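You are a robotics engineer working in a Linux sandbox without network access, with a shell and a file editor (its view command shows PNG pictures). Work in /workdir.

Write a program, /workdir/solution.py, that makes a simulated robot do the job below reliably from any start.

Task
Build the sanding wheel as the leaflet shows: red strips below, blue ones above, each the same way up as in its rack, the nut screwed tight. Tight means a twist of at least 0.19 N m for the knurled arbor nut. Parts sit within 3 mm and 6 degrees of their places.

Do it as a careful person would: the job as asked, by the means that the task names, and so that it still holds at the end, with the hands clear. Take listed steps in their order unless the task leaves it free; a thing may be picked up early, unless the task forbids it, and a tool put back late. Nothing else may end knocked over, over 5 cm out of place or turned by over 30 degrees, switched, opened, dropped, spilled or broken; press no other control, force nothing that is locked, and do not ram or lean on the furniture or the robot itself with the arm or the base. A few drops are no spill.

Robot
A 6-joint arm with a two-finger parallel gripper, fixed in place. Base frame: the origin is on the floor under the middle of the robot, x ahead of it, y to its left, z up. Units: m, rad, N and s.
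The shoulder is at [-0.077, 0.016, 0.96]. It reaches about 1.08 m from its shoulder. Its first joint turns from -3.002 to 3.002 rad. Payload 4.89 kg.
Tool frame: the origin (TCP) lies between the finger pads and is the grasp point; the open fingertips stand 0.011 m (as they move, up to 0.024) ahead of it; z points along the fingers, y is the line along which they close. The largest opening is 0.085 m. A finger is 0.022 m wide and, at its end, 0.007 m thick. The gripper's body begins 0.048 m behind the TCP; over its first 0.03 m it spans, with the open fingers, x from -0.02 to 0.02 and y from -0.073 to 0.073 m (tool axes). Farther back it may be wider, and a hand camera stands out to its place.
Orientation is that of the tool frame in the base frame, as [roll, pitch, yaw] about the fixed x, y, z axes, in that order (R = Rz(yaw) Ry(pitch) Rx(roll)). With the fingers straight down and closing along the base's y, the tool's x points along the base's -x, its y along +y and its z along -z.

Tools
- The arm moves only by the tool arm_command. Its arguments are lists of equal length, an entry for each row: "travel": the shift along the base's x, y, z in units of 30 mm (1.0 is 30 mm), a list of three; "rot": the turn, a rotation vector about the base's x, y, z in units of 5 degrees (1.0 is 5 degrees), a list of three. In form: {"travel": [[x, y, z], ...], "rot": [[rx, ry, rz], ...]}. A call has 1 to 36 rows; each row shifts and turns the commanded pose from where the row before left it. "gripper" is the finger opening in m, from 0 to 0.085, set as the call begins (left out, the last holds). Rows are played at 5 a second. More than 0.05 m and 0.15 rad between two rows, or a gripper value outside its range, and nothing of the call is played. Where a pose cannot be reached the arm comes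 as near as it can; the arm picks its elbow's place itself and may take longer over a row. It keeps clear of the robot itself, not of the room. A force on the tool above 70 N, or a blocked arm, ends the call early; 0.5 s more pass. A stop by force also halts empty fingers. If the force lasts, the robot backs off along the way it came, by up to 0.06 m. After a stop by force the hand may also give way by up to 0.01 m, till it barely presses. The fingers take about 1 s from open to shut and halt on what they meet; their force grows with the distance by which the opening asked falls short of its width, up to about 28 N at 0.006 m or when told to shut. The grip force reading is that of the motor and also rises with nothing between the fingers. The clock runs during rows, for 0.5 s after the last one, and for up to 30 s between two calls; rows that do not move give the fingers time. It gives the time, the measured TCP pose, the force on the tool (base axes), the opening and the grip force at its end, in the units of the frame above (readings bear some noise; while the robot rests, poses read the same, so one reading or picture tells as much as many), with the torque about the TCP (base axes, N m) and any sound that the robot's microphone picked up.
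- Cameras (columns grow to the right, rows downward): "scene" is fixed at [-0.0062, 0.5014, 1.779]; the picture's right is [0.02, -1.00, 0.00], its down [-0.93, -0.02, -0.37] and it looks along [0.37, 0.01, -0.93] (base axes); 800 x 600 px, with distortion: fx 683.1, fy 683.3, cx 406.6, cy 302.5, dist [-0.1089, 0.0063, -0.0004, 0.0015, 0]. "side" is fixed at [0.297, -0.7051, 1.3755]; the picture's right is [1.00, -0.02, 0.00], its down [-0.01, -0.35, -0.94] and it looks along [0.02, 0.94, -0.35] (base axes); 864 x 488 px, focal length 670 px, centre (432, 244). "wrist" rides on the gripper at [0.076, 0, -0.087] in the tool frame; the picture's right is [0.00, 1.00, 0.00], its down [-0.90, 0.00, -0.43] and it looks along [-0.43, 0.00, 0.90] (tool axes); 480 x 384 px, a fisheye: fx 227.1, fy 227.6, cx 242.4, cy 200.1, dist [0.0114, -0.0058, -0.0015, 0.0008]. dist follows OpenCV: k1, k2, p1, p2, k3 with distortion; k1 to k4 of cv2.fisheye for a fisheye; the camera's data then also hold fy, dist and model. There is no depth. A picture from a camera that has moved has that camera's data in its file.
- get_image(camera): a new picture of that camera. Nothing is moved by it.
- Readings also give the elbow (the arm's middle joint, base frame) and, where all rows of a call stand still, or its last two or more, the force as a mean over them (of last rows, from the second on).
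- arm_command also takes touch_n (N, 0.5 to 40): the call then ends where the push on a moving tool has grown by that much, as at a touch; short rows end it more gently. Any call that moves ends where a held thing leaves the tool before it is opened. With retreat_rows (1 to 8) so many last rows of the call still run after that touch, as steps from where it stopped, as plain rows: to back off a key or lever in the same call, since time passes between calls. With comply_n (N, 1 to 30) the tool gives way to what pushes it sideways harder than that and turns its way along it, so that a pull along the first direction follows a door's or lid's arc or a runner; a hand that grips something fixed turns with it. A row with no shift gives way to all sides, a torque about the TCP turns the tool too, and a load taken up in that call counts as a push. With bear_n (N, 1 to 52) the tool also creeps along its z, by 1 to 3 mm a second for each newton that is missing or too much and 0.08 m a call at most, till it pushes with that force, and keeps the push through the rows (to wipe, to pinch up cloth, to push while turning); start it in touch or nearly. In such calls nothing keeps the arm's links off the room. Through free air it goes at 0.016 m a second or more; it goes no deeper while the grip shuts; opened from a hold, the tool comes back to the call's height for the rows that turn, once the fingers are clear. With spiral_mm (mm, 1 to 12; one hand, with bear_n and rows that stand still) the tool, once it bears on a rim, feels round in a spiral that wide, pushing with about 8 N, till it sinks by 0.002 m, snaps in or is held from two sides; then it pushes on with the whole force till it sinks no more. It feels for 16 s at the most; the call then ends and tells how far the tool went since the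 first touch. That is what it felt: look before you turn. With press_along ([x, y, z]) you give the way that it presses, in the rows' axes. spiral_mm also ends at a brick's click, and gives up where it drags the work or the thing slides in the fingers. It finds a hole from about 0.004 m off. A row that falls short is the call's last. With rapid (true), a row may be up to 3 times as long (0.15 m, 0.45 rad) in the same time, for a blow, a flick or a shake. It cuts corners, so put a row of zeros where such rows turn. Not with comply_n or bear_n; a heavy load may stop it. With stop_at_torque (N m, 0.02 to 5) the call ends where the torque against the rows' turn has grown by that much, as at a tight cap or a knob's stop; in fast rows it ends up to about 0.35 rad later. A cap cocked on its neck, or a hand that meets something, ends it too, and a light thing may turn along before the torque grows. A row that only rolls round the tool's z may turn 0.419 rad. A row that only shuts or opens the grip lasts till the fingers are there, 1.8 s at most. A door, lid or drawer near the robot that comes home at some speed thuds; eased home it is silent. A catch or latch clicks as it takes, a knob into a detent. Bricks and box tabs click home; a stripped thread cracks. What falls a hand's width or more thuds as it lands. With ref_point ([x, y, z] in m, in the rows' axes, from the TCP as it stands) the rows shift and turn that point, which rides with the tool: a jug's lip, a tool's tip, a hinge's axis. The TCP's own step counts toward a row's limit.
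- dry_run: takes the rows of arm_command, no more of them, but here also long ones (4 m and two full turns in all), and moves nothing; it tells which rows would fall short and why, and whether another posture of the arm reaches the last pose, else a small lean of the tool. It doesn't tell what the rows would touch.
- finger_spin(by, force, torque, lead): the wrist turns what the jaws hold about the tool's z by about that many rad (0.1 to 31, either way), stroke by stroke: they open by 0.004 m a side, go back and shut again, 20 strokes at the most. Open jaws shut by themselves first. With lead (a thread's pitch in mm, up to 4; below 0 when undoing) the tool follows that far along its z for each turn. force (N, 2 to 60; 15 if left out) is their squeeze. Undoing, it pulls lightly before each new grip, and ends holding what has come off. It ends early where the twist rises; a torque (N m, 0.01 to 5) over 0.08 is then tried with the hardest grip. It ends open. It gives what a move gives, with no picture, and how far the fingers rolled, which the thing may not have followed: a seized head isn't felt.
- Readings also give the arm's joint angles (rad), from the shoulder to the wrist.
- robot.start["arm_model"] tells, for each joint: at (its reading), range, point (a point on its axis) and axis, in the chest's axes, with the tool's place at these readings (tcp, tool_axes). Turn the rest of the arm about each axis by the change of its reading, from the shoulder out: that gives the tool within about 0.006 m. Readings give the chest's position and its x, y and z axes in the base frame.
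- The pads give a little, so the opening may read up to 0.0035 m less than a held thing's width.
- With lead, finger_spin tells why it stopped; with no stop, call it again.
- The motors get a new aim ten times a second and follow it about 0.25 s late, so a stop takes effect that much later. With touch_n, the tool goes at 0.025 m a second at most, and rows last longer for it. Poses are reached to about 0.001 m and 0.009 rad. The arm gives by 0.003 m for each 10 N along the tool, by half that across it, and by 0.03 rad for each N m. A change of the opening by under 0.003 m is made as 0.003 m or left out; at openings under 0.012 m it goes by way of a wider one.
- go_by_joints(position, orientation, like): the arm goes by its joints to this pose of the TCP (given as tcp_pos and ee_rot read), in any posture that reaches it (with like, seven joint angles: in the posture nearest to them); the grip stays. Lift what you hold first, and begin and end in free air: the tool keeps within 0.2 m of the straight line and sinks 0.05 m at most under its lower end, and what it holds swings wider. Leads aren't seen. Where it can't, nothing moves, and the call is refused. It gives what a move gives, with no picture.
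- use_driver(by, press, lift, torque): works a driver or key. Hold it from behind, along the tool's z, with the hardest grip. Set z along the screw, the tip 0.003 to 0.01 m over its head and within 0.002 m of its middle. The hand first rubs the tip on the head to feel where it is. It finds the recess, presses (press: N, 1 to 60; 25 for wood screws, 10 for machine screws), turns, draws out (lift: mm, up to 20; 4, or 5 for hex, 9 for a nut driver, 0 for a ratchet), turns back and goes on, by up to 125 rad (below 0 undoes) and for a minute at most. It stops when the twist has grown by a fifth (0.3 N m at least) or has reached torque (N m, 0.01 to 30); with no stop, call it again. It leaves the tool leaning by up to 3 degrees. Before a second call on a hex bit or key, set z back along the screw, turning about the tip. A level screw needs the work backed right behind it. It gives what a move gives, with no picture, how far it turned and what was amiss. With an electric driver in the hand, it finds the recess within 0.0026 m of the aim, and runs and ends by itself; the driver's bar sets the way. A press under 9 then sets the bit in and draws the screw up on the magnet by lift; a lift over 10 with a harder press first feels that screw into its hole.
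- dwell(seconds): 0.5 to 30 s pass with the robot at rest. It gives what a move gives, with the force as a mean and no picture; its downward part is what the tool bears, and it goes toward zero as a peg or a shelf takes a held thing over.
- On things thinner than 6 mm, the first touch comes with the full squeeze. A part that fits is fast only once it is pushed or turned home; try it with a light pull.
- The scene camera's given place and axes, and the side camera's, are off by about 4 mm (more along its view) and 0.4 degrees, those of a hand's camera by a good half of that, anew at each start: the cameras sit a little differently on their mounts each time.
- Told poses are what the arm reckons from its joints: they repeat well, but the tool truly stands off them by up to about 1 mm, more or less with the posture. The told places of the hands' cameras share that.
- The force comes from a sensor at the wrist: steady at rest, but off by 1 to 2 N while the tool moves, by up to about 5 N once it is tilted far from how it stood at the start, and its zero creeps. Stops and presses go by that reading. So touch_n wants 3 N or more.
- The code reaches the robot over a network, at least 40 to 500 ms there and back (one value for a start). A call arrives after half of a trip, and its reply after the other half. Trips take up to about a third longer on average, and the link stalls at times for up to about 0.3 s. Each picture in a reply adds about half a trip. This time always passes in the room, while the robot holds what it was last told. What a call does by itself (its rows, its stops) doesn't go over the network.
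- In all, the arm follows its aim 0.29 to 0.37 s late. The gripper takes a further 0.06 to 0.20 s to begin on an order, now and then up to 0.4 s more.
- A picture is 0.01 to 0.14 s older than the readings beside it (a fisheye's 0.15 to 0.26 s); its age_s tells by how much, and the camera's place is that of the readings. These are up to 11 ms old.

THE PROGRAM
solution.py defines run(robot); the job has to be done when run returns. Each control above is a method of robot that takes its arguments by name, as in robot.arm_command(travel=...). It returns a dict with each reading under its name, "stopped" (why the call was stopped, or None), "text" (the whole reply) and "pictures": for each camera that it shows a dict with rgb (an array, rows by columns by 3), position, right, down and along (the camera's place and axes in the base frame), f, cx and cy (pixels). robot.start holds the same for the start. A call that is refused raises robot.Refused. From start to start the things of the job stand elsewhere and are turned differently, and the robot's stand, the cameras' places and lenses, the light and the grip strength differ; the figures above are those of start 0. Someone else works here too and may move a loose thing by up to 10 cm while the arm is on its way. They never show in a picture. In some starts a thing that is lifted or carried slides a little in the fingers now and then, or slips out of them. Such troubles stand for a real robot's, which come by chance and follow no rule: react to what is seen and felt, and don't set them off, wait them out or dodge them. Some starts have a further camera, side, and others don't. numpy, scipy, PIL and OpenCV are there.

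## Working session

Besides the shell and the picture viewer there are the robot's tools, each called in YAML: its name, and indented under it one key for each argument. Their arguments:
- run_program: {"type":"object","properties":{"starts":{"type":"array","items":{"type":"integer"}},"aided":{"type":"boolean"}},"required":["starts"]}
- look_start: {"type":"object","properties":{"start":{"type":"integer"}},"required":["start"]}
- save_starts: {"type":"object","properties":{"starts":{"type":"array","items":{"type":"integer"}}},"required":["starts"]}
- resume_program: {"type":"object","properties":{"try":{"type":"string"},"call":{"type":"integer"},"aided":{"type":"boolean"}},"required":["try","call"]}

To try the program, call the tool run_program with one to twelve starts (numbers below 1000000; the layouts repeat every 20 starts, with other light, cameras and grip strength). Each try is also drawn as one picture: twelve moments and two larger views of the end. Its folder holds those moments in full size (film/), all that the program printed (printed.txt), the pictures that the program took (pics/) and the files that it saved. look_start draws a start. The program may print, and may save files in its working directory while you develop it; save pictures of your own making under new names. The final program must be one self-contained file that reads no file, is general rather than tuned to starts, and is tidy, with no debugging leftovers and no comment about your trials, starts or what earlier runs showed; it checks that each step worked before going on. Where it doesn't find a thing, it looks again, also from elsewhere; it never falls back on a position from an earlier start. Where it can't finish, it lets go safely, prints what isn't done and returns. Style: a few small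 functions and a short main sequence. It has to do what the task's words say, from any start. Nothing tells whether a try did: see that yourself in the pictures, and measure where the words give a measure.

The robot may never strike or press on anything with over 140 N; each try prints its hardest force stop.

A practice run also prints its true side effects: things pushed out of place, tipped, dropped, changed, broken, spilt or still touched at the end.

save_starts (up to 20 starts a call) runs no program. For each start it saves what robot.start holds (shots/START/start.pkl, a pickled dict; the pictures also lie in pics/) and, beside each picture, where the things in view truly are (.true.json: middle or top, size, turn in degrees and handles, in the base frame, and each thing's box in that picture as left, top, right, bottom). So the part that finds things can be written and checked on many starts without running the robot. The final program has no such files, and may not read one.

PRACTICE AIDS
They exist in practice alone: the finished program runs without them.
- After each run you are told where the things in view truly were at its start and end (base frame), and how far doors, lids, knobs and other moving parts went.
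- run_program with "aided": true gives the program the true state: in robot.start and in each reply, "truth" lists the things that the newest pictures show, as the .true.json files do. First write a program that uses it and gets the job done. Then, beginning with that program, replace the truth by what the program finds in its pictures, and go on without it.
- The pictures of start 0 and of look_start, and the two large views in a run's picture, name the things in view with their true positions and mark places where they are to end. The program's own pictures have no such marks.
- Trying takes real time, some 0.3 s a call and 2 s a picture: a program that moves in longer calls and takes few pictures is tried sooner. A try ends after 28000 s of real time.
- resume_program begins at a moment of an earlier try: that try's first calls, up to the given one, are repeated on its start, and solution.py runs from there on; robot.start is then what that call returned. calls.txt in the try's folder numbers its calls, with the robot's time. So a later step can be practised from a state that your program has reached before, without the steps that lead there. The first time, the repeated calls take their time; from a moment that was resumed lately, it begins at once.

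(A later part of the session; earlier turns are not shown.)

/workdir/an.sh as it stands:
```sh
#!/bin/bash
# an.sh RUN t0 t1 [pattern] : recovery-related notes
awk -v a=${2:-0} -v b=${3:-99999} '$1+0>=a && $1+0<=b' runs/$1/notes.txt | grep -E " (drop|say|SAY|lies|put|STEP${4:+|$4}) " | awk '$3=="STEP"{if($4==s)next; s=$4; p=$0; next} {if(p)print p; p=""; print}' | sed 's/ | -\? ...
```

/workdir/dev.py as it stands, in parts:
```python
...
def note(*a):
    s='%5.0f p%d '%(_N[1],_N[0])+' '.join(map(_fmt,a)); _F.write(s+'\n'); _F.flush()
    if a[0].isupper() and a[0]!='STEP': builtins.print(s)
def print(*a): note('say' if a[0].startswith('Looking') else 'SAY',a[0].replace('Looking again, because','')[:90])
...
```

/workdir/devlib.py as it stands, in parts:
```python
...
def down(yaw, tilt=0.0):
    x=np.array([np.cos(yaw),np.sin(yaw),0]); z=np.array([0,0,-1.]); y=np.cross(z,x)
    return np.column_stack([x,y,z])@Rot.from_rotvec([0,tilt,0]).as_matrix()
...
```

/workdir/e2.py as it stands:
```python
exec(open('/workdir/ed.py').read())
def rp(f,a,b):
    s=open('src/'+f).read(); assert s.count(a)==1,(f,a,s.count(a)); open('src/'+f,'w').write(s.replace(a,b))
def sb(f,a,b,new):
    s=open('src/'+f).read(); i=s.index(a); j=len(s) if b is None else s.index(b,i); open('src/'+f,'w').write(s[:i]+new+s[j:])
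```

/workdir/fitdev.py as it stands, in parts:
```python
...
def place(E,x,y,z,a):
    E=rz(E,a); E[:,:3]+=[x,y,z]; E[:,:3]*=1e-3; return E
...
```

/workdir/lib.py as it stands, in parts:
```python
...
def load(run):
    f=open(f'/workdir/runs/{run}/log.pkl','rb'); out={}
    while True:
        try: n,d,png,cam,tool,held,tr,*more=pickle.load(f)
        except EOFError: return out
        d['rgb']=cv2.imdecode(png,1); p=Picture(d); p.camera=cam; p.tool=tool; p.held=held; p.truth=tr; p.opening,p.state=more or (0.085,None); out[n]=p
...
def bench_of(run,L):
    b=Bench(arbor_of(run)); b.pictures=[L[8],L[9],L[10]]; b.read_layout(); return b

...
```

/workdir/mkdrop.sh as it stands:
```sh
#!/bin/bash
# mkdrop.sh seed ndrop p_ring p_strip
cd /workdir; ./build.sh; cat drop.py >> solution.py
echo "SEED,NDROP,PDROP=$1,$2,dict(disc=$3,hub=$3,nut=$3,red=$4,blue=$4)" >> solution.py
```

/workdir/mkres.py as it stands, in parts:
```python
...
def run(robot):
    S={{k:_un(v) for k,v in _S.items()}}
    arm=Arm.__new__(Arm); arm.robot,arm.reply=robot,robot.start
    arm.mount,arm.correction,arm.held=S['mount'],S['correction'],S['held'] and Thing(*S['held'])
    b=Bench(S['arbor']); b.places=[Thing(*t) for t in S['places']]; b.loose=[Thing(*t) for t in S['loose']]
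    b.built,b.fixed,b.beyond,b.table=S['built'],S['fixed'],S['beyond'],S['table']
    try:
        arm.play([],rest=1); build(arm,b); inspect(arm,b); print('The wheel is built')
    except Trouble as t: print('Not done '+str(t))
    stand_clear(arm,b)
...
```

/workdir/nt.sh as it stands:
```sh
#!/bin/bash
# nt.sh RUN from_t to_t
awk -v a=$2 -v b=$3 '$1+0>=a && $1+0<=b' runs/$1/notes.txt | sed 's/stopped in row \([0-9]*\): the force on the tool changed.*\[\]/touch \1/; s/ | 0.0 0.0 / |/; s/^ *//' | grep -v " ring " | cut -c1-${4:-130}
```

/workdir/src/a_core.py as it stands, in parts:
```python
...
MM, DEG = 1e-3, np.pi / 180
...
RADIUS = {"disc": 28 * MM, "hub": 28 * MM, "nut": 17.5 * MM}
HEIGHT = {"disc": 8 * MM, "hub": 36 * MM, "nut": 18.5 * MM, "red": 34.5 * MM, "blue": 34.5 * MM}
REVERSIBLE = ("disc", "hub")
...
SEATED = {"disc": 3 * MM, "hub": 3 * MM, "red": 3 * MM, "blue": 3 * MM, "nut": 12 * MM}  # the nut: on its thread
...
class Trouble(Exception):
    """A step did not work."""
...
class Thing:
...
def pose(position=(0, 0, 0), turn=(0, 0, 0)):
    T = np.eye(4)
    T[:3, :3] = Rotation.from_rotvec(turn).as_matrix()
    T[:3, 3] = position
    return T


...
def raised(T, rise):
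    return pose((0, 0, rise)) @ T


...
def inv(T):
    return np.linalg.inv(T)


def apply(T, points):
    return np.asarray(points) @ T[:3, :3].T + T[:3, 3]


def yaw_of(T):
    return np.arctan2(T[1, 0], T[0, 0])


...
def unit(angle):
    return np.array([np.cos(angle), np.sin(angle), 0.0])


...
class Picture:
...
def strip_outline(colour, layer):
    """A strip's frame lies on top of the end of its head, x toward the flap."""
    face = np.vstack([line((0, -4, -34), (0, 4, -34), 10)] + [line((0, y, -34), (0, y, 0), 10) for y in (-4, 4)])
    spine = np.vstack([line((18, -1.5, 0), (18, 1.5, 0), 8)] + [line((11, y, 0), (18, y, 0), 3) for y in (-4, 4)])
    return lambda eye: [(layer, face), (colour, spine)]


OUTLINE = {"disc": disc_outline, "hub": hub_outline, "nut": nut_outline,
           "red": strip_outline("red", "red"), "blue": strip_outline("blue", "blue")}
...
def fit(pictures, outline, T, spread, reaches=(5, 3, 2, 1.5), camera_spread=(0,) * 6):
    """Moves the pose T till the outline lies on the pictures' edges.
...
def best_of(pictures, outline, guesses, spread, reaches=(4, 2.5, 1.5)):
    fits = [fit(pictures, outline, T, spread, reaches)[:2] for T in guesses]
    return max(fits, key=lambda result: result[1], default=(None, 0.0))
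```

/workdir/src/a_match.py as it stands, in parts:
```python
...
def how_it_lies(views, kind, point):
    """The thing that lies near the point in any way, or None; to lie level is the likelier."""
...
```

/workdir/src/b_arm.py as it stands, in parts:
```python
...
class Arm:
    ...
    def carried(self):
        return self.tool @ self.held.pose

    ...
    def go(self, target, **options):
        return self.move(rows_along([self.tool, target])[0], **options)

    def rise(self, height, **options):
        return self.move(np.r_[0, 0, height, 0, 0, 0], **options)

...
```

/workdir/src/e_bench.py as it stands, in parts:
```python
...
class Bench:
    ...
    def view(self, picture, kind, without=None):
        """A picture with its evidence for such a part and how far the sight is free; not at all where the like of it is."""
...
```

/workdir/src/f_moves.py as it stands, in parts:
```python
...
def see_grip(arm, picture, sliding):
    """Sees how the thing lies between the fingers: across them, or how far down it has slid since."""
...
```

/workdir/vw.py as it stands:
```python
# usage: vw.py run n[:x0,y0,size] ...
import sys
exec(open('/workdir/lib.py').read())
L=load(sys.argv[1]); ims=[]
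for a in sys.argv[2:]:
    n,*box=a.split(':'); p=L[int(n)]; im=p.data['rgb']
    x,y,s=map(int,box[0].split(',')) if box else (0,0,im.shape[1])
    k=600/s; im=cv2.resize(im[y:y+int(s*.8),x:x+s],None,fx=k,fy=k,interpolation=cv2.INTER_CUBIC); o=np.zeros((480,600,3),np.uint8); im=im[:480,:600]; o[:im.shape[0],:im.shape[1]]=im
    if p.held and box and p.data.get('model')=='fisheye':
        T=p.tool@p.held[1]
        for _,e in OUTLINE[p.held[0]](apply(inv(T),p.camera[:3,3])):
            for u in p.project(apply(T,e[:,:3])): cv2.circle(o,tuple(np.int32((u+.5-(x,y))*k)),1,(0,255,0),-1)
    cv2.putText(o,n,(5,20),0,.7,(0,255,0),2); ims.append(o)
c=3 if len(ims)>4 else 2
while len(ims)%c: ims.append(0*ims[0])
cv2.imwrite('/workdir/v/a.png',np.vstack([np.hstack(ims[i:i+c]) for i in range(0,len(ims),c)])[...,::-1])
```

```bash
cd /workdir && cat > e7.py <<'E'
exec(open('/workdir/e2.py').read())
rp('a_match.py','''    if kind == "disc":
        T, share, _ = fit''','''    if kind == "disc" and share > 0:
        note("disc share", share)  #dbg
        T, share, _ = fit''')
rp('a_match.py','    elif kind != "hub":\n','    elif kind not in REVERSIBLE:\n')
rp('f_moves.py','''    T, seen = best_of([picture], OUTLINE[kind], [raised(T, -z * MM) for z in range(0, 13 if sliding else 1, 4)], spread)
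''','''    shifts = np.outer((0, 4, 8, 12), (0, 0, -MM)) if sliding else np.outer((0, -2.5, 2.5), unit(yaw_of(picture.tool)) * MM)
    T, seen = best_of([picture], OUTLINE[kind], [pose(shift) @ T for shift in shifts], spread)
''')
rp('f_moves.py','''    arm.go(raised(target, hover) @ inv(arm.held.pose))
    note("aim"''','''    arm.go(raised(target, hover) @ pose(arm.bias) @ inv(arm.held.pose))
    note("aim"''')
rp('f_moves.py','''    entered = z < hover - 0.008 and np.hypot(x, y) < 0.005
    arm.rise(0.001 if entered else hover + 0.002 - z, step=0.005)
    return entered
''','''    if z > SEATED[place.kind] or np.hypot(x, y) > 0.005:
        arm.rise(hover + 0.002 - z, step=0.005)
        return False
    arm.bias += 0.3 * ((x, y, 0) - arm.bias)
    arm.rise(0.001)
    return True
''')
rp('f_moves.py','tells whether it went in.','tells whether it went right down.')
rp('f_moves.py','for _ in range(3)):\n        raise Trouble(f"a {place.kind} strip did not go into its slot")\n    down = arm.carried[2, 3] < place.pose[2, 3] + 0.001 + SEATED[place.kind]\n','for _ in range(2)):\n        raise Trouble(f"a {place.kind} strip did not go into its slot")\n')
rp('f_moves.py',''' is None or not down:
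        raise Trouble(f"a {place.kind} strip is not down in its slot")''',''' is None:
        raise Trouble(f"a {place.kind} strip is not in its slot")''')
rp('b_arm.py','''        self.held = None  #''','''        self.bias = np.zeros(3)  # how far from where they are seen the slots are felt to be
        self.held = None  #''')
E
python3 e7.py; sed -i 's/arm.mount,arm.correction,arm.held=/arm.bias=np.zeros(3); arm.mount,arm.correction,arm.held=/' mkres.py; cat > t50.py <<'E'
exec(open('/workdir/t36.py').read().split("if __name__")[0])
run='025_start16'; L=load(run); b=bench_of(run,L); b.built=8; b.loose=[]
for n in (104,114,143,166): how_it_lies([b.view(L[n],'disc')],'disc',apply(b.arbor,(-.317,.15,.01)))
class A: pass
for run,n in (('028_start25',178),('028_start25',41),('028_start25',98)):
    L=load(run); a=A(); a.held=Thing(*L[n].held); see_grip(a,L[n],False)
E
python3 t50.py
```

```text
Traceback (most recent call last):
  File "/workdir/t50.py", line 3, in <module>
    for n in (104,114,143,166): how_it_lies([b.view(L[n],'disc')],'disc',apply(b.arbor,(-.317,.15,.01)))
                                                    ~^^^
KeyError: 104
```

```bash
cd /workdir && grep -l "lies disc 0.917" runs/*/notes.txt; R=$(grep -l "lies disc 0.917" runs/*/notes.txt | cut -d/ -f2); sed -i "s/025_start16/$R/" t50.py; python3 t50.py; grep -B6 "lies disc 0.917" runs/$R/notes.txt | cut -c1-100
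```

```text
runs/025_start14/notes.txt
fits [396.6 911.9 775.0 | 141.0 57.1 92.2] [-4, -5, -1, -4, -5, 0]
lies disc -0.500 [396.6 911.9 775.0 | 141.0 57.1 92.2]
fits [392.6 914.0 777.0 | 107.8 52.1 77.4] [-5, -7, -1, -6, -7, -1]
lies disc -0.565 [392.6 914.0 777.0 | 107.8 52.1 77.4]
fits [396.4 911.8 776.6 | 130.5 64.8 94.3] [-4, -5, -1, -5, -5, 0]
lies disc -0.507 [396.4 911.8 776.6 | 130.5 64.8 94.3]
fits [386.2 914.9 779.4 | 125.0 73.3 104.4] [-4, -5, -1, -5, -5, -1]
lies disc -0.539 [386.2 914.9 779.4 | 125.0 73.3 104.4]
held red 0.909 [3.3 -1.3 -0.1 | 0.0 0.0 -0.0]
held red 0.909 [2.4 -1.3 -0.1 | -0.0 0.0 0.0]
held red 0.818 [-3.9 -1.6 -0.1 | 0.0 0.0 0.0]
  697 p103 no way [-236.0 198.0 225.0 | 180.0 0.0 -90.0]
  697 p103 clue disc 4.406 [-242.0, 242.0, 45.0]
  697 p103 clue disc 4.181 [-206.0, 194.0, 135.0]
  697 p103 no way [-206.0 174.0 225.0 | 180.0 0.0 -90.0]
  697 p103 clue disc 3.896 [-242.0, 152.0, 5.0]
  697 p103 no way [-317.0 202.0 215.0 | 180.0 0.0 -90.0]
  706 p104 lies disc 0.917 [434.4 787.3 764.5 | 178.4 32.4 -135.9] [39, 43, 39, 43]
```

```bash
cd /workdir && cat > t51.py <<'E'
exec(open('/workdir/lib.py').read())
import os,re
if not os.path.exists('helds.pkl'):
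    out=[]
    for f in sorted(glob.glob('runs/02[568]*/notes.txt')):
        run=f.split('/')[1]; ls=open(f).read().split('\n'); L=load(run)
        for i,l in enumerate(ls):
            if re.search(r'p\d+ held ',l) and 'refit' in ls[i-1]:
                n=int(l.split()[1][1:]); p=L[n]; out.append((run,n,p.data,p.camera,p.tool,p.held))
    pickle.dump(out,open('helds.pkl','wb'))
def go(p,kind,T,reaches):
    sp=(1.5,1.5,.3,0,0,4*(kind=='hub'))
    F,s=best_of([p],OUTLINE[kind],[T],sp,reaches)
    if kind not in RADIUS: F,s,_=fit([p],strip_outline(kind,'linear'),F,sp,(1.5,1.5))
    return F,s
res=[]
for run,n,d,cam,tool,held in pickle.load(open('helds.pkl','rb')):
    p=Picture(d); p.camera=cam; kind=held[0]; T=tool@held[1]; u=unit(yaw_of(tool))
    r=[]
    for reaches in ((4,2.5,1.5),(9,4,2.5,1.5)):
        for off in (0,-2,2):
            F,s=go(p,kind,pose(off*MM*u)@T,reaches); r.append(((F-T)[:3,3]@u/MM,s))
    res.append((run,n,kind,np.array(r)))
for kind in HEIGHT:
    R=np.array([r[3] for r in res if r[2]==kind]); ref=np.array([r[np.argmax(r[:,1]),0] for r in R]); med=np.median(R[:,:,0],axis=1)
    print(kind,len(R),(np.abs(R[:,:,0]-med[:,None])>1).sum(0),R[:,:,1].mean(0).round(2))
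for r in res:
    if abs(r[3][0,0]-r[3][3,0])>1: print(r[0],r[1],r[2],r[3].round(2).tolist())
E
time python3 t51.py
```

```text
disc 87 [0 6 0 0 0 0] [0.94 0.9  0.94 0.94 0.94 0.94]
hub 59 [ 0 10  1  0  0  0] [0.68 0.59 0.67 0.69 0.68 0.68]
nut 20 [1 1 1 1 1 1] [0.8  0.82 0.8  0.81 0.82 0.8 ]
red 170 [ 1 10 25  0  1  1] [0.8  0.79 0.77 0.81 0.81 0.8 ]
blue 133 [ 0  8 11  0  0  0] [0.84 0.82 0.81 0.84 0.84 0.84]
026_start27 212 nut [[-0.58, 0.54], [-0.67, 0.54], [4.1, 0.58], [3.97, 0.58], [-0.67, 0.54], [4.1, 0.56]]
028_start25 178 red [[2.05, 0.64], [-3.26, 0.91], [2.09, 0.61], [-3.24, 0.91], [-3.26, 0.91], [-3.23, 0.91]]
real	0m53.702s
user	0m50.011s
sys	0m2.673s
```

```bash
cd /workdir && cat > e8.py <<'E'
exec(open('/workdir/e2.py').read())
sb('f_moves.py','    shifts = np.outer((0, 4','    if kind not in RADIUS:\n        T, seen, _ = fit([picture], strip_outline','''    if sliding:
        T, seen = best_of([picture], OUTLINE[kind], [raised(T, -z * MM) for z in (0, 4, 8, 12)], spread)
    else:
        T, seen, _ = fit([picture], OUTLINE[kind], T, spread, (9, 4, 2.5, 1.5))
''')
E
python3 e8.py; ./mkdrop.sh 2 4 0.12 0.06
```

```text
1416 solution.py
```

run_program:
  starts: [45,38,36,41,47,43,50,53]
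  aided: true

```text
start 45: the program ran to its end; ended at 1030 s after 563 calls; force stops 0; side effects: none; picture: runs/029_start45/film.png
truly, at the start (base frame, m): flange disc middle [0.226, 0.34, 0.744], turned 146.0 degrees; flange disc middle [0.327, 0.376, 0.744], turned -56.0 degrees; flange disc middle [0.396, 0.325, 0.744], turned 134.0 degrees; slotted hub middle [0.375, 0.229, 0.758], turned 99.0 degrees; long sanding strip middle [0.263, 0.587, 0.763], turned 48.0 degrees; long sanding strip middle [0.291, 0.561, 0.763], turned 48.0 degrees; long sanding strip middle [0.319, 0.536, 0.763], turned 48.0 degrees; long sanding strip middle [0.348, 0.511, 0.763], turned 48.0 degrees; long sanding strip middle [0.376, 0.485, 0.763], turned 48.0 degrees; long sanding strip middle [0.404, 0.46, 0.763], turned 48.0 degrees; slotted hub middle [0.462, 0.191, 0.758], turned 141.0 degrees; short sanding strip middle [0.536, 0.31, 0.763], turned 33.0 degrees; short sanding strip middle [0.557, 0.279, 0.763], turned 33.0 degrees; short sanding strip middle [0.578, 0.247, 0.763], turned 33.0 degrees; short sanding strip middle [0.599, 0.215, 0.763], turned 33.0 degrees; short sanding strip middle [0.62, 0.183, 0.763], turned 33.0 degrees
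truly, at the end (base frame, m): flange disc middle [0.446, 0.361, 0.902], turned 117.0 degrees; flange disc middle [0.445, 0.361, 0.858], turned -161.0 degrees; flange disc middle [0.446, 0.361, 0.814], turned -80.0 degrees; slotted hub middle [0.445, 0.361, 0.836], turned 136.0 degrees; long sanding strip middle [0.414, 0.391, 0.835], turned 136.0 degrees; long sanding strip middle [0.456, 0.403, 0.835], turned 76.0 degrees; long sanding strip middle [0.404, 0.349, 0.835], turned -164.0 degrees; long sanding strip middle [0.487, 0.373, 0.835], turned 16.0 degrees; long sanding strip middle [0.435, 0.319, 0.835], turned -104.0 degrees; long sanding strip middle [0.476, 0.331, 0.835], turned -44.0 degrees; slotted hub middle [0.445, 0.361, 0.88], turned 135.0 degrees; short sanding strip middle [0.42, 0.387, 0.879], turned 135.0 degrees; short sanding strip middle [0.455, 0.395, 0.879], turned 75.0 degrees; short sanding strip middle [0.41, 0.352, 0.879], turned -166.0 degrees; short sanding strip middle [0.48, 0.37, 0.879], turned 15.0 degrees; short sanding strip middle [0.436, 0.326, 0.879], turned -103.0 degrees
 1021 p128 SAY The wheel is built and the nut is tight.

start 38: the program ran to its end; ended at 739 s after 579 calls; force stops 0; side effects: sander hub on the floor; picture: runs/029_start38/film.png
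truly, at the start (base frame, m): flange disc middle [0.563, 0.133, 0.744], turned 174.0 degrees; flange disc middle [0.475, 0.265, 0.744], turned -148.0 degrees; flange disc middle [0.47, -0.03, 0.744], turned -20.0 degrees; slotted hub middle [0.572, -0.05, 0.758], turned 32.0 degrees; long sanding strip middle [0.588, 0.396, 0.763], turned 14.0 degrees; long sanding strip middle [0.598, 0.36, 0.763], turned 14.0 degrees; long sanding strip middle [0.607, 0.323, 0.763], turned 14.0 degrees; long sanding strip middle [0.616, 0.286, 0.763], turned 14.0 degrees; long sanding strip middle [0.626, 0.249, 0.763], turned 14.0 degrees; long sanding strip middle [0.635, 0.212, 0.763], turned 14.0 degrees; slotted hub middle [0.451, 0.071, 0.758], turned 44.0 degrees; short sanding strip middle [0.66, 0.0, 0.763], turned 0.0 degrees; short sanding strip middle [0.66, -0.038, 0.763], turned 0.0 degrees; short sanding strip middle [0.66, -0.076, 0.763], turned 0.0 degrees; short sanding strip middle [0.66, -0.114, 0.763], turned 0.0 degrees; short sanding strip middle [0.66, -0.152, 0.763], turned 0.0 degrees
truly, at the end (base frame, m): flange disc middle [0.62, 0.09, 0.814], turned 19.0 degrees; flange disc middle [0.475, 0.265, 0.744], turned -148.0 degrees; flange disc middle [0.47, -0.03, 0.744], turned -20.0 degrees; slotted hub middle [0.611, 0.903, 0.028], turned 4.0 degrees; long sanding strip middle [0.588, 0.396, 0.763], turned 14.0 degrees; long sanding strip middle [0.598, 0.36, 0.763], turned 14.0 degrees; long sanding strip middle [0.607, 0.323, 0.763], turned 14.0 degrees; long sanding strip middle [0.616, 0.286, 0.763], turned 14.0 degrees; long sanding strip middle [0.626, 0.249, 0.763], turned 14.0 degrees; long sanding strip middle [0.635, 0.212, 0.763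], turned 14.0 degrees; slotted hub middle [0.451, 0.071, 0.758], turned 44.0 degrees; short sanding strip middle [0.66, 0.0, 0.763], turned 0.0 degrees; short sanding strip middle [0.66, -0.038, 0.763], turned 0.0 degrees; short sanding strip middle [0.66, -0.076, 0.763], turned 0.0 degrees; short sanding strip middle [0.66, -0.114, 0.763], turned 0.0 degrees; short sanding strip middle [0.66, -0.152, 0.763], turned 0.0 degrees
  733 p134 SAY The wheel is not finished, because the fingers did not shut on the hub part. Parts not yet

start 36: the program ran to its end; ended at 1783 s after 1883 calls; force stops 0; side effects: sander disc on the floor; picture: runs/029_start36/film.png
truly, at the start (base frame, m): flange disc middle [0.232, 0.803, 0.744], turned 159.0 degrees; flange disc middle [0.287, 0.632, 0.744], turned -135.0 degrees; flange disc middle [0.487, 0.496, 0.744], turned -105.0 degrees; slotted hub middle [0.345, 0.588, 0.758], turned -136.0 degrees; long sanding strip middle [0.334, 0.825, 0.763], turned 48.0 degrees; long sanding strip middle [0.362, 0.8, 0.763], turned 48.0 degrees; long sanding strip middle [0.39, 0.774, 0.763], turned 48.0 degrees; long sanding strip middle [0.418, 0.749, 0.763], turned 48.0 degrees; long sanding strip middle [0.447, 0.724, 0.763], turned 48.0 degrees; long sanding strip middle [0.475, 0.698, 0.763], turned 48.0 degrees; slotted hub middle [0.57, 0.44, 0.758], turned 63.0 degrees; short sanding strip middle [0.572, 0.591, 0.763], turned 42.0 degrees; short sanding strip middle [0.598, 0.563, 0.763], turned 42.0 degrees; short sanding strip middle [0.623, 0.535, 0.763], turned 42.0 degrees; short sanding strip middle [0.649, 0.507, 0.763], turned 42.0 degrees; short sanding strip middle [0.674, 0.478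, 0.763], turned 42.0 degrees
truly, at the end (base frame, m): flange disc middle [0.48, 0.608, 0.858], turned -156.0 degrees; flange disc middle [0.481, 0.608, 0.814], turned 136.0 degrees; flange disc middle [0.271, -0.222, 0.004], turned -7.0 degrees; slotted hub middle [0.481, 0.608, 0.836], turned -101.0 degrees; long sanding strip middle [0.449, 0.637, 0.835], turned 139.0 degrees; long sanding strip middle [0.489, 0.65, 0.835], turned 79.0 degrees; long sanding strip middle [0.44, 0.595, 0.835], turned -161.0 degrees; long sanding strip middle [0.522, 0.622, 0.835], turned 19.0 degrees; long sanding strip middle [0.472, 0.566, 0.835], turned -101.0 degrees; long sanding strip middle [0.513, 0.58, 0.835], turned -41.0 degrees; slotted hub middle [0.481, 0.608, 0.88], turned 135.0 degrees; short sanding strip middle [0.49, 0.643, 0.879], turned 75.0 degrees; short sanding strip middle [0.455, 0.633, 0.879], turned 136.0 degrees; short sanding strip middle [0.446, 0.598, 0.879], turned -165.0 degrees; short sanding strip middle [0.472, 0.573, 0.879], turned -105.0 degrees; short sanding strip middle [0.516, 0.617, 0.879], turned 15.0 degrees
 1776 p303 SAY The wheel is not finished, because no disc part was found. Parts not yet put on: disc, nut

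start 41: the program ran to its end; ended at 1806 s after 1053 calls; force stops 0; side effects: none; picture: runs/029_start41/film.png
truly, at the start (base frame, m): flange disc middle [0.41, 0.545, 0.744], turned 164.0 degrees; flange disc middle [0.417, 0.797, 0.744], turned 123.0 degrees; flange disc middle [0.599, 0.347, 0.744], turned -142.0 degrees; slotted hub middle [0.448, 0.378, 0.758], turned 66.0 degrees; long sanding strip middle [0.393, 0.692, 0.763], turned 45.0 degrees; long sanding strip middle [0.419, 0.665, 0.763], turned 45.0 degrees; long sanding strip middle [0.446, 0.638, 0.763], turned 45.0 degrees; long sanding strip middle [0.473, 0.611, 0.763], turned 45.0 degrees; long sanding strip middle [0.5, 0.584, 0.763], turned 45.0 degrees; long sanding strip middle [0.526, 0.557, 0.763], turned 45.0 degrees; slotted hub middle [0.642, 0.186, 0.758], turned -160.0 degrees; short sanding strip middle [0.642, 0.452, 0.763], turned 43.0 degrees; short sanding strip middle [0.668, 0.425, 0.763], turned 43.0 degrees; short sanding strip middle [0.694, 0.397, 0.763], turned 43.0 degrees; short sanding strip middle [0.72, 0.369, 0.763], turned 43.0 degrees; short sanding strip middle [0.746, 0.341, 0.763], turned 43.0 degrees
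truly, at the end (base frame, m): flange disc middle [0.551, 0.467, 0.858], turned 129.0 degrees; flange disc middle [0.551, 0.467, 0.902], turned 133.0 degrees; flange disc middle [0.552, 0.467, 0.814], turned -130.0 degrees; slotted hub middle [0.551, 0.467, 0.836], turned 76.0 degrees; long sanding strip middle [0.52, 0.496, 0.835], turned 136.0 degrees; long sanding strip middle [0.562, 0.508, 0.835], turned 76.0 degrees; long sanding strip middle [0.51, 0.455, 0.835], turned -164.0 degrees; long sanding strip middle [0.593, 0.478, 0.835], turned 16.0 degrees; long sanding strip middle [0.541, 0.425, 0.835], turned -104.0 degrees; long sanding strip middle [0.582, 0.437, 0.835], turned -44.0 degrees; slotted hub middle [0.552, 0.466, 0.88], turned -105.0 degrees; short sanding strip middle [0.561, 0.501, 0.879], turned 74.0 degrees; short sanding strip middle [0.527, 0.492, 0.879], turned 132.0 degrees; short sanding strip middle [0.517, 0.458, 0.879], turned -168.0 degrees; short sanding strip middle [0.542, 0.432, 0.879], turned -105.0 degrees; short sanding strip middle [0.586, 0.475, 0.879], turned 13.0 degrees
 1797 p202 SAY The wheel is built and the nut is tight.

start 47: the program ran to its end; ended at 1567 s after 854 calls; force stops 0; side effects: none; picture: runs/029_start47/film.png
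truly, at the start (base frame, m): flange disc middle [0.154, 0.584, 0.744], turned 46.0 degrees; flange disc middle [0.28, 0.395, 0.744], turned 39.0 degrees; flange disc middle [0.481, 0.483, 0.744], turned -118.0 degrees; slotted hub middle [0.212, 0.458, 0.758], turned 42.0 degrees; long sanding strip middle [0.251, 0.678, 0.763], turned 46.0 degrees; long sanding strip middle [0.278, 0.651, 0.763], turned 46.0 degrees; long sanding strip middle [0.306, 0.625, 0.763], turned 46.0 degrees; long sanding strip middle [0.333, 0.598, 0.763], turned 46.0 degrees; long sanding strip middle [0.36, 0.571, 0.763], turned 46.0 degrees; long sanding strip middle [0.387, 0.545, 0.763], turned 46.0 degrees; slotted hub middle [0.476, 0.232, 0.758], turned -53.0 degrees; short sanding strip middle [0.5, 0.347, 0.763], turned 54.0 degrees; short sanding strip middle [0.531, 0.325, 0.763], turned 54.0 degrees; short sanding strip middle [0.561, 0.303, 0.763], turned 54.0 degrees; short sanding strip middle [0.592, 0.281, 0.763], turned 54.0 degrees; short sanding strip middle [0.623, 0.259, 0.763], turned 54.0 degrees
truly, at the end (base frame, m): flange disc middle [0.446, 0.432, 0.902], turned 60.0 degrees; flange disc middle [0.445, 0.431, 0.858], turned 95.0 degrees; flange disc middle [0.445, 0.432, 0.814], turned -121.0 degrees; slotted hub middle [0.446, 0.431, 0.88], turned 17.0 degrees; long sanding strip middle [0.415, 0.461, 0.835], turned 135.0 degrees; long sanding strip middle [0.457, 0.473, 0.835], turned 75.0 degrees; long sanding strip middle [0.487, 0.442, 0.835], turned 15.0 degrees; long sanding strip middle [0.434, 0.39, 0.835], turned -105.0 degrees; long sanding strip middle [0.404, 0.42, 0.835], turned -165.0 degrees; long sanding strip middle [0.476, 0.4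, 0.835], turned -45.0 degrees; slotted hub middle [0.446, 0.431, 0.836], turned -45.0 degrees; short sanding strip middle [0.411, 0.421, 0.879], turned -164.0 degrees; short sanding strip middle [0.437, 0.397, 0.879], turned -106.0 degrees; short sanding strip middle [0.42, 0.457, 0.879], turned 136.0 degrees; short sanding strip middle [0.454, 0.466, 0.879], turned 76.0 degrees; short sanding strip middle [0.48, 0.442, 0.879], turned 17.0 degrees
 1557 p180 SAY The wheel is built and the nut is tight.

start 43: the program ran to its end; ended at 1142 s after 620 calls; force stops 0; side effects: none; picture: runs/029_start43/film.png
truly, at the start (base frame, m): flange disc middle [0.279, 0.443, 0.744], turned 18.0 degrees; flange disc middle [0.187, 0.63, 0.744], turned 1.0 degrees; flange disc middle [0.525, 0.246, 0.744], turned 128.0 degrees; slotted hub middle [0.446, 0.371, 0.758], turned -14.0 degrees; long sanding strip middle [0.316, 0.697, 0.763], turned 45.0 degrees; long sanding strip middle [0.343, 0.671, 0.763], turned 45.0 degrees; long sanding strip middle [0.37, 0.644, 0.763], turned 45.0 degrees; long sanding strip middle [0.397, 0.617, 0.763], turned 45.0 degrees; long sanding strip middle [0.424, 0.59, 0.763], turned 45.0 degrees; long sanding strip middle [0.451, 0.564, 0.763], turned 45.0 degrees; slotted hub middle [0.38, 0.499, 0.758], turned 99.0 degrees; short sanding strip middle [0.564, 0.426, 0.763], turned 52.0 degrees; short sanding strip middle [0.594, 0.403, 0.763], turned 52.0 degrees; short sanding strip middle [0.624, 0.38, 0.763], turned 52.0 degrees; short sanding strip middle [0.654, 0.356, 0.763], turned 52.0 degrees; short sanding strip middle [0.684, 0.333, 0.763], turned 52.0 degrees
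truly, at the end (base frame, m): flange disc middle [0.481, 0.466, 0.814], turned -16.0 degrees; flange disc middle [0.481, 0.466, 0.902], turned 61.0 degrees; flange disc middle [0.48, 0.466, 0.858], turned 126.0 degrees; slotted hub middle [0.481, 0.467, 0.836], turned 133.0 degrees; long sanding strip middle [0.451, 0.498, 0.835], turned 133.0 degrees; long sanding strip middle [0.493, 0.508, 0.835], turned 73.0 degrees; long sanding strip middle [0.439, 0.457, 0.835], turned -167.0 degrees; long sanding strip middle [0.523, 0.477, 0.835], turned 13.0 degrees; long sanding strip middle [0.468, 0.426, 0.835], turned -107.0 degrees; long sanding strip middle [0.511, 0.435, 0.835], turned -47.0 degrees; slotted hub middle [0.481, 0.466, 0.88], turned 15.0 degrees; short sanding strip middle [0.516, 0.475, 0.879], turned 15.0 degrees; short sanding strip middle [0.456, 0.492, 0.879], turned 135.0 degrees; short sanding strip middle [0.446, 0.457, 0.879], turned -165.0 degrees; short sanding strip middle [0.49, 0.501, 0.879], turned 75.0 degrees; short sanding strip middle [0.472, 0.432, 0.879], turned -105.0 degrees
 1132 p140 SAY The wheel is built and the nut is tight.

start 50: the program ran to its end; ended at 2113 s after 1765 calls; force stops 0; side effects: sander disc on the floor; picture: runs/029_start50/film.png
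truly, at the start (base frame, m): flange disc middle [0.356, 0.537, 0.744], turned 100.0 degrees; flange disc middle [0.276, 0.628, 0.744], turned -40.0 degrees; flange disc middle [0.48, 0.506, 0.744], turned 57.0 degrees; slotted hub middle [0.601, 0.582, 0.758], turned 133.0 degrees; long sanding strip middle [0.335, 0.735, 0.763], turned 57.0 degrees; long sanding strip middle [0.367, 0.715, 0.763], turned 57.0 degrees; long sanding strip middle [0.399, 0.694, 0.763], turned 57.0 degrees; long sanding strip middle [0.431, 0.674, 0.763], turned 57.0 degrees; long sanding strip middle [0.463, 0.653, 0.763], turned 57.0 degrees; long sanding strip middle [0.495, 0.633, 0.763], turned 57.0 degrees; slotted hub middle [0.602, 0.443, 0.758], turned 143.0 degrees; short sanding strip middle [0.661, 0.518, 0.763], turned 46.0 degrees; short sanding strip middle [0.689, 0.491, 0.763], turned 46.0 degrees; short sanding strip middle [0.717, 0.465, 0.763], turned 46.0 degrees; short sanding strip middle [0.744, 0.439, 0.763], turned 46.0 degrees; short sanding strip middle [0.772, 0.413, 0.763], turned 46.0 degrees
truly, at the end (base frame, m): flange disc middle [0.552, 0.538, 0.814], turned 82.0 degrees; flange disc middle [0.552, 0.537, 0.858], turned -86.0 degrees; flange disc middle [-0.882, 1.498, 0.028], turned -64.0 degrees; slotted hub middle [0.552, 0.538, 0.836], turned 14.0 degrees; long sanding strip middle [0.522, 0.569, 0.835], turned 134.0 degrees; long sanding strip middle [0.51, 0.527, 0.835], turned -166.0 degrees; long sanding strip middle [0.563, 0.579, 0.835], turned 74.0 degrees; long sanding strip middle [0.54, 0.496, 0.835], turned -106.0 degrees; long sanding strip middle [0.593, 0.548, 0.835], turned 14.0 degrees; long sanding strip middle [0.581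, 0.506, 0.835], turned -46.0 degrees; slotted hub middle [0.551, 0.537, 0.88], turned 134.0 degrees; short sanding strip middle [0.576, 0.511, 0.879], turned -45.0 degrees; short sanding strip middle [0.526, 0.563, 0.879], turned 134.0 degrees; short sanding strip middle [0.516, 0.528, 0.879], turned -166.0 degrees; short sanding strip middle [0.561, 0.572, 0.879], turned 75.0 degrees; short sanding strip middle [0.541, 0.503, 0.879], turned -106.0 degrees
 2105 p280 SAY The wheel is not finished, because no disc part was found. Parts not yet put on: disc, nut

start 53: the program ran to its end; ended at 1360 s after 886 calls; force stops 0; side effects: sander hub on the floor; picture: runs/029_start53/film.png
truly, at the start (base frame, m): flange disc middle [0.18, 0.611, 0.744], turned 115.0 degrees; flange disc middle [0.112, 0.682, 0.744], turned 49.0 degrees; flange disc middle [0.459, 0.281, 0.744], turned -28.0 degrees; slotted hub middle [0.245, 0.535, 0.758], turned -127.0 degrees; long sanding strip middle [0.205, 0.728, 0.763], turned 45.0 degrees; long sanding strip middle [0.232, 0.702, 0.763], turned 45.0 degrees; long sanding strip middle [0.259, 0.675, 0.763], turned 45.0 degrees; long sanding strip middle [0.286, 0.648, 0.763], turned 45.0 degrees; long sanding strip middle [0.313, 0.621, 0.763], turned 45.0 degrees; long sanding strip middle [0.34, 0.594, 0.763], turned 45.0 degrees; slotted hub middle [0.363, 0.37, 0.758], turned -133.0 degrees; short sanding strip middle [0.467, 0.467, 0.763], turned 45.0 degrees; short sanding strip middle [0.494, 0.44, 0.763], turned 45.0 degrees; short sanding strip middle [0.521, 0.413, 0.763], turned 45.0 degrees; short sanding strip middle [0.547, 0.386, 0.763], turned 45.0 degrees; short sanding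 strip middle [0.574, 0.359, 0.763], turned 45.0 degrees
truly, at the end (base frame, m): flange disc middle [0.375, 0.502, 0.814], turned 96.0 degrees; flange disc middle [0.112, 0.682, 0.744], turned 49.0 degrees; flange disc middle [0.375, 0.503, 0.858], turned 30.0 degrees; slotted hub middle [0.375, 0.502, 0.836], turned -105.0 degrees; long sanding strip middle [0.344, 0.532, 0.835], turned 135.0 degrees; long sanding strip middle [0.386, 0.543, 0.835], turned 75.0 degrees; long sanding strip middle [0.333, 0.491, 0.835], turned -165.0 degrees; long sanding strip middle [0.416, 0.513, 0.835], turned 15.0 degrees; long sanding strip middle [0.364, 0.46, 0.835], turned -105.0 degrees; long sanding strip middle [0.405, 0.471, 0.835], turned -45.0 degrees; slotted hub middle [-0.034, 0.793, 0.018], turned 13.0 degrees; short sanding strip middle [0.396, 0.355, 0.757], turned 30.0 degrees; short sanding strip middle [0.492, 0.442, 0.763], turned 45.0 degrees; short sanding strip middle [0.519, 0.415, 0.763], turned 45.0 degrees; short sanding strip middle [0.546, 0.388, 0.763], turned 45.0 degrees; short sanding strip middle [0.573, 0.361, 0.763], turned 45.0 degrees
 1348 p201 SAY The wheel is not finished, because the hub part cannot be reached. Parts not yet put on: h
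```

```bash
cd /workdir; for s in 38 36 50 53; do echo "== $s"; ./an.sh 029_start$s 0 9999 | grep -v "lies disc -\?0\.[0-3]\|lies hub -\?0\.[0-3]\|lies disc -0" | awk 'NR<=24' ; done
```

```text
== 38
76 p18 lies hub 0.934 [449 71 776 |-91]
97 p20 drop disc [-42 -54 66 | -0 0 0]
101 p20 say  the disc part was dropped.
150 p31 lies hub 0.970 [450 70 776 |-90]
188 p35 STEP 1 hub
203 p37 drop hub [70 -24 234 | 0 -0 1]
207 p37 say  the hub part was dropped.
252 p48 lies hub 0.838 [610 73 848 | 90 0 -22]
272 p52 lies hub 0.937 [450 70 776 |163]
302 p53 put hub [-80 -130 0 | 180 0 -135]
310 p54 say  the hub part is not where it was.
358 p65 lies hub 0.984 [449 71 776 |-150]
365 p66 say  the hub part is not where it was.
411 p77 lies hub 0.987 [463 151 768 | -90 0 134]
427 p81 lies hub 0.914 [449 70 776 |163]
443 p82 drop hub [-56 -163 27 | -89 0 -144]
446 p82 say  the hub part was dropped.
494 p93 lies hub 0.977 [449 70 776 |163]
501 p94 lies hub 0.857 [806 -193 872 | -127 -14 138]
521 p95 say  the fingers did not shut on the hub part.
568 p106 lies hub 0.909 [449 70 740 | 180 0 164]
576 p107 lies hub 0.871 [824 -191 878 | -90 0 -131]
596 p108 say  the fingers did not shut on the hub part.
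644 p119 lies hub 0.970 [450 71 776 |-92]
== 36
77 p11 put nut [20 -150 18 |114]
103 p13 drop disc [33 -31 207 | -0 -0 18]
106 p13 say  the disc part was dropped.
320 p50 STEP 3 red
334 p52 drop red [-102 33 50 | -0 0 93]
337 p52 say  the red part was dropped.
440 p74 lies red 0.765 [430 703 779 |48]
482 p79 STEP 4 red
502 p80 put blue [95 -127 34 |75]
520 p82 drop red [-140 32 50 | -0 0 94]
524 p82 say  the red part was dropped.
634 p105 lies red 0.761 [402 729 779 |48]
708 p115 STEP 6 red
723 p117 drop red [-215 29 50 | -0 0 93]
726 p117 say  the red part was dropped.
807 p132 lies red 0.814 [346 778 779 |49]
1169 p185 STEP 16 disc
1169 p185 say  no disc part was found.
1251 p200 say  no disc part was found.
1331 p215 say  no disc part was found.
1430 p235 say  no disc part was found.
1518 p252 say  no disc part was found.
1587 p265 say  no disc part was found.
1649 p276 say  no disc part was found.
== 50
71 p11 drop hub [3 65 91 | -0 -0 57]
75 p11 say  the hub part was dropped.
119 p15 put hub [60 -130 36 |-118]
153 p17 drop disc [-9 -42 207 | -0 0 -64]
157 p17 say  the disc part was dropped.
353 p48 STEP 1 hub
359 p49 say  the hub part is not where it was.
448 p62 drop hub [57 -129 37 | -0 -0 1]
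453 p62 say  the hub part was dropped.
603 p82 STEP 3 red
620 p83 drop blue [91 45 96 | 0 -0 92]
624 p83 say  the blue part was dropped.
738 p102 lies blue 0.945 [594 534 744 | -90 -0 50]
1227 p166 STEP 15 blue
1227 p166 say  the blue part cannot be reached.
1330 p181 lies blue 0.841 [593 535 744 | -90 0 50]
1330 p181 say  the blue part cannot be reached.
1442 p196 lies blue 0.816 [594 534 744 | -90 0 52]
1480 p197 put blue [127 -28 4 | -90 0 -15]
1508 p198 put blue [122 -45 34 |-15]
1553 p203 STEP 16 disc
1553 p203 say  no disc part was found.
1633 p214 say  no disc part was found.
1712 p225 say  no disc part was found.
== 53
62 p12 drop disc [-215 -62 63 | 0 -0 -0]
66 p12 say  the disc part was dropped.
112 p19 STEP 1 hub
129 p21 drop hub [41 -51 247 | -0 0 45]
132 p21 say  the hub part was dropped.
171 p29 lies hub 0.882 [657 463 848 | 90 0 -19]
205 p33 STEP 2 red
221 p35 drop red [-90 14 40 |90]
224 p35 say  the red part was dropped.
263 p43 lies hub 0.971 [665 450 861 | 90 0 13]
283 p47 lies red 0.815 [322 577 781 |45]
315 p48 say  the fingers did not shut on the hub part.
357 p56 lies hub 0.952 [673 466 828 | 90 0 -11]
366 p57 say  the hub part is not where it was.
407 p65 lies hub 0.870 [673 474 845 | -100 -7 -118]
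419 p66 say  the hub part is not where it was.
460 p74 lies hub 0.949 [673 476 847 | -96 1 -111]
471 p75 say  the hub part is not where it was.
512 p83 lies hub 0.939 [658 462 850 | 90 0 -26]
593 p93 STEP 4 red
610 p94 drop blue [90 21 41 | 0 0 90]
613 p94 say  the blue part was dropped.
654 p102 lies hub 0.847 [606 456 880 | -90 -0 83]
673 p106 lies blue 0.742 [454 454 779 |46]
```

```bash
cd /workdir && grep -E " drop (disc|hub|nut)" runs/02[689]*/notes.txt | sed 's/runs.//; s/.notes.txt:/ /; s/|.*//; s/\[//' | awk '{printf "%s %s r=%.0f z=%.0f\n",$1,$5,sqrt($6^2+$7^2),$8}' | sort -t= -k3 -n | column -c 160; echo; for f in runs/02[45689]*/notes.txt; do grep -B3 "is not in the fingers" $f | grep -E "take|held|say|lower|put" | sed "s|^|${f:5:11} |" | cut -c1-100; done
```

```text
024_start1/   241 p32 held red 0.795 [-0.7 -0.1 -0.1 | 0.0 0.0 -0.0]
024_start1/   245 p32   reply stopped in row 3: the held thing left the tool; the commanded pose is 
024_start1/   745 p98 held blue 0.886 [0.1 -0.1 -0.1 | 0.0 0.0 0.0]
024_start1/   752 p98   reply stopped in row 7: the held thing left the tool; the commanded pose is 
024_start10    54 p10 take hub [3.1 66.7 36.0 | 0.0 0.0 -0.0] [7.2 73.0 41.5 | -180.0 -12.0 -123.1] 
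024_start10    65 p11   reply stopped in row 5: the held thing left the tool; the commanded pose is 
024_start21   134 p20 held hub 0.662 [-0.5 -0.2 0.0 | -0.0 0.0 -0.4]
024_start21   136 p20   reply stopped in row 4: the held thing left the tool; the commanded pose is 
024_start21   491 p61 held disc 0.989 [-0.3 -0.8 -0.8 | -0.0 0.0 -0.0]
024_start21   495 p61   reply stopped in row 5: the held thing left the tool; the commanded pose is 
025_start11   333 p51 held red 0.909 [-0.7 0.8 -0.2 | -0.0 0.0 -0.0]
025_start11   339 p51   reply stopped in row 10: the held thing left the tool; the commanded pose is
025_start11   465 p70 held disc 1.000 [-1.0 -1.1 0.0 | -0.0 0.0 0.0]
025_start11   469 p70   reply stopped in row 5: the held thing left the tool; the commanded pose is 
025_start14   665 p97 held disc 0.956 [0.3 -0.8 -0.6 | 0.0 0.0 -0.0]
025_start14   671 p97   reply stopped in row 7: the held thing left the tool; the commanded pose is 
025_start14   777 p107 take nut [280.0 -70.0 18.5 | 0.0 0.0 15.0] [280.0 -70.0 25.9 | -180.0 0.0 -11
025_start14   785 p108   reply stopped in row 4: the held thing left the tool; the commanded pose is
025_start15   294 p42 held red 0.864 [-1.8 0.7 -0.3 | -0.0 0.0 -0.0]
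025_start15   297 p42   reply stopped in row 3: the held thing left the tool; the commanded pose is 
025_start15   600 p87 held blue 0.864 [-0.8 0.8 -0.2 | -0.0 0.0 0.0]
025_start15   604 p87   reply stopped in row 4: the held thing left the tool; the commanded pose is 
025_start15   665 p98 held blue 0.795 [-1.5 0.6 -0.3 | 0.0 0.0 0.0]
025_start15   673 p98   reply stopped in row 18: the held thing left the tool; the commanded pose is
025_start16   418 p43 held red 0.977 [-0.5 -0.4 -0.3 | -0.0 0.0 -0.0]
025_start16   425 p43   reply stopped in row 12: the held thing left the tool; the commanded pose is
025_start19   407 p61 held disc 0.956 [-0.7 1.0 -0.7 | 0.0 0.0 0.0]
025_start19   410 p61   reply stopped in row 5: the held thing left the tool; the commanded pose is 
026_start16  1149 p150 held nut 0.898 [0.4 0.2 -0.1 | -0.0 0.0 -0.0]
026_start16  1154 p150   reply stopped in row 5: the held thing left the tool; the commanded pose is
026_start16  1154 p150 say  the nut part is not in the fingers.
026_start27   222 p36 held hub 0.696 [-0.2 0.5 -0.1 | 0.0 0.0 -0.1]
026_start27   225 p36   reply stopped in row 5: the held thing left the tool; the commanded pose is 
026_start27   225 p36 say  the hub part is not in the fingers.
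026_start27   246 p39 take hub [181.0 -119.4 36.0 | 0.0 0.0 -0.0] [183.7 -115.2 42.4 | -180.0 -35.0 
026_start27   253 p41 held hub 0.672 [0.1 0.5 0.4 | -0.0 0.0 0.0]
026_start27   254 p41 say  the hub part is not in the fingers.
026_start27   848 p114 held red 0.727 [0.5 0.5 -0.1 | 0.0 0.0 -0.0]
026_start27   853 p114   reply stopped in row 5: the held thing left the tool; the commanded pose is
026_start27   853 p114 say  the red part is not in the fingers.
026_start27  1303 p175 held blue 0.909 [-0.5 0.5 -0.1 | -0.0 0.0 0.0]
026_start27  1309 p175   reply stopped in row 7: the held thing left the tool; the commanded pose is
026_start27  1309 p175 say  the blue part is not in the fingers.
026_start27  1477 p199 held disc 1.000 [-0.3 0.4 0.0 | -0.0 0.0 -0.0]
026_start27  1480 p199   reply stopped in row 4: the held thing left the tool; the commanded pose is
026_start27  1480 p199 say  the disc part is not in the fingers.
026_start29   338 p51 take blue [134.7 -94.4 4.0 | 90.0 0.0 -2.0] [152.9 -90.4 26.1 | 180.0 -45.0 88
026_start29   349 p52   reply stopped in row 3: the held thing left the tool; the commanded pose is 
026_start29   349 p52 say  the blue part is not in the fingers.
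028_start26  1072 p118 held disc 0.922 [-1.3 -0.4 -0.8 | -0.0 0.0 -0.0]
028_start26  1078 p118   reply stopped in row 5: the held thing left the tool; the commanded pose is
028_start26  1078 p118 say  the disc part is not in the fingers.
028_start26  1366 p152 held blue 0.795 [-1.9 1.0 -0.2 | 0.0 0.0 -0.0]
028_start26  1374 p152   reply stopped in row 7: the held thing left the tool; the commanded pose is
028_start26  1374 p152 say  the blue part is not in the fingers.
028_start26  1618 p177 held disc 1.000 [1.1 0.5 -0.5 | -0.0 0.0 0.0]
028_start26  1621 p177   reply stopped in row 4: the held thing left the tool; the commanded pose is
028_start26  1621 p177 say  the disc part is not in the fingers.
028_start31   510 p72 held hub 0.721 [-0.9 -0.1 0.5 | -0.0 0.0 -1.2]
028_start31   513 p72   reply stopped in row 2: the held thing left the tool; the commanded pose is 
028_start31   513 p72 say  the hub part is not in the fingers.
029_start41   102 p17 held disc 0.944 [0.6 0.5 0.1 | -0.0 0.0 0.0]
029_start41   106 p17   reply stopped in row 4: the held thing left the tool; the commanded pose is 
029_start41   106 p17 say  the disc part is not in the fingers.
029_start41  1012 p136 held disc 0.989 [0.3 -0.3 0.4 | 0.0 0.0 0.0]
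029_start41  1018 p136   reply stopped in row 3: the held thing left the tool; the commanded pose is
029_start41  1018 p136 say  the disc part is not in the fingers.
029_start41  1052 p141 held disc 0.989 [0.4 -0.6 -0.5 | -0.0 0.0 0.0]
029_start41  1059 p141   reply stopped in row 6: the held thing left the tool; the commanded pose is
029_start41  1059 p141 say  the disc part is not in the fingers.
029_start41  1120 p150 held nut 0.918 [0.6 0.7 0.0 | -0.0 0.0 -0.0]
029_start41  1124 p150   reply stopped in row 5: the held thing left the tool; the commanded pose is
029_start41  1124 p150 say  the nut part is not in the fingers.bash: column: command not found
```

```bash
cd /workdir && grep -E " drop (disc|hub|nut)" runs/02[689]*/notes.txt | sed 's/runs.//; s/.notes.txt:/ /; s/|.*//; s/\[//; s/_start/_/' | awk '{printf "%s %s r=%.0f z=%.0f\n",$1,$5,sqrt($6^2+$7^2),$8}' | sort -t= -k3 -n | paste - - - - ; grep -h "arm_command\|" /dev/null; sed -n 1,12p runs/029_start41/calls.txt >/dev/null
```

```text
026_33 disc r=218 z=8	029_45 disc r=59 z=8	028_26 disc r=105 z=18	029_43 nut r=76 z=18
029_45 disc r=61 z=18	026_16 disc r=195 z=27	026_33 disc r=219 z=27	029_38 hub r=173 z=28
026_28 hub r=134 z=36	028_28 hub r=134 z=36	028_31 hub r=208 z=36	029_43 hub r=102 z=36
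028_32 hub r=162 z=37	029_41 hub r=160 z=37	029_50 hub r=141 z=37	029_43 nut r=59 z=38
028_37 hub r=220 z=46	026_28 hub r=133 z=56	028_28 hub r=133 z=56	028_32 hub r=164 z=56
028_31 hub r=237 z=57	029_41 disc r=128 z=64	029_53 disc r=224 z=64	026_33 disc r=222 z=65
026_27 disc r=151 z=66	029_45 disc r=59 z=66	029_38 disc r=69 z=67	029_50 hub r=66 z=92
026_16 nut r=59 z=98	028_37 disc r=174 z=99	026_16 disc r=113 z=100	026_27 nut r=90 z=104
028_32 hub r=170 z=133	026_26 disc r=154 z=207	026_27 disc r=1 z=207	029_36 disc r=46 z=208
029_50 disc r=44 z=208	026_27 hub r=201 z=209	028_28 disc r=52 z=218	026_25 disc r=45 z=219
026_28 disc r=64 z=219	026_29 disc r=0 z=219	028_25 disc r=44 z=219	028_26 disc r=154 z=219
029_38 hub r=74 z=235	029_45 hub r=90 z=247	029_53 hub r=66 z=247	
```

```bash
cd /workdir && ./nt.sh 029_start38 207 366 | grep -v "still in" | cut -c1-140; python3 vw.py 029_start38 46 53 54 66; cp v/a.png v/b.png; python3 vw.py 029_start53 27 28 29 48; python3 -c "
import cv2,numpy as np
cv2.imwrite('v/a.png',cv2.resize(np.hstack([cv2.imread('v/b.png'),cv2.imread('v/a.png')]),None,fx=.8,fy=.8,interpolation=cv2.INTER_AREA))"
```

```text
207 p37 say  the hub part was dropped.
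235 p44 clue hub 0.650 [4.0, 10.0, 105.0]
235 p44 clue hub 0.646 [22.0, -170.0, 5.0]
235 p44 clue hub 0.522 [-14.0, -2.0, 145.0]
235 p44 clue hub 0.372 [34.0, 4.0, 145.0]
252 p48 on arbor hub 0.471 0.812 [-0.5 0.2 -1.1 |1.8]
252 p48 fits [610.5 73.5 848.4 | 90.0 0.0 -22.5] [-8, 203, 191, -7, 205, 215, -8, 231, 221, -9, 212, 215]
252 p48 lies hub 0.838 [610.5 73.5 848.4 | 90.0 0.0 -22.5]
272 p52 fits [450.1 70.3 776.0 |163.1] [324, 306, 285, 324, 304, 284, 290, 272, 279, 308, 289, 276]
272 p52 lies hub 0.937 [450.1 70.3 776.0 |163.1]
272 p52 STEP 1 hub
286 p52 take hub [16.3 -8.4 108.4 | 90.0 0.0 67.5] [-9.9 2.4 111.8 | 180.0 45.0 157.5] 0.009
286 p53 refit hub 0.830 [3.0 0.0 -11.3 | 0.0 4.0 0.0]
302 p53 put hub [-80.0 -130.0 0.0 | 180.0 0.0 -135.0]
304 p53   reply touch 2 F [0.6, 0.7, 2.4] w 0.056
304 p53 lower hub [1.2 -0.2 -21.0 | 0.2 0.1 0.0]
310 p53 take hub [-80.0 -130.0 36.0 |45.0] [-80.3 -125.1 42.4 | 180.0 -35.0 -86.0] 0.012
310 p54 refit hub 0.093 [-3.8 0.5 0.0 |29.0]
310 p54 say  the hub part is not where it was.
340 p61 clue hub 0.665 [22.0, -170.0, 5.0]
340 p61 clue hub 0.404 [268.0, 244.0, 75.0]
340 p61 clue hub 0.397 [274.0, 274.0, 25.0]
340 p61 clue hub 0.389 [262.0, 214.0, 115.0]
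358 p65 fits [449.9 71.1 776.0 |-150.8] [341, 321, 298, 339, 318, 298, 303, 285, 293, 320, 300, 285]
358 p65 lies hub 0.984 [449.9 71.1 776.0 |-150.8]
358 p65 STEP 1 hub
365 p65 take hub [-73.2 -143.0 36.0 |-0.0] [-73.5 -138.1 42.4 | 180.0 -35.0 -86.0] 0.012
365 p66 refit hub 0.152 [1.0 -1.4 0.0 |10.0]
365 p66 say  the hub part is not where it was.
```

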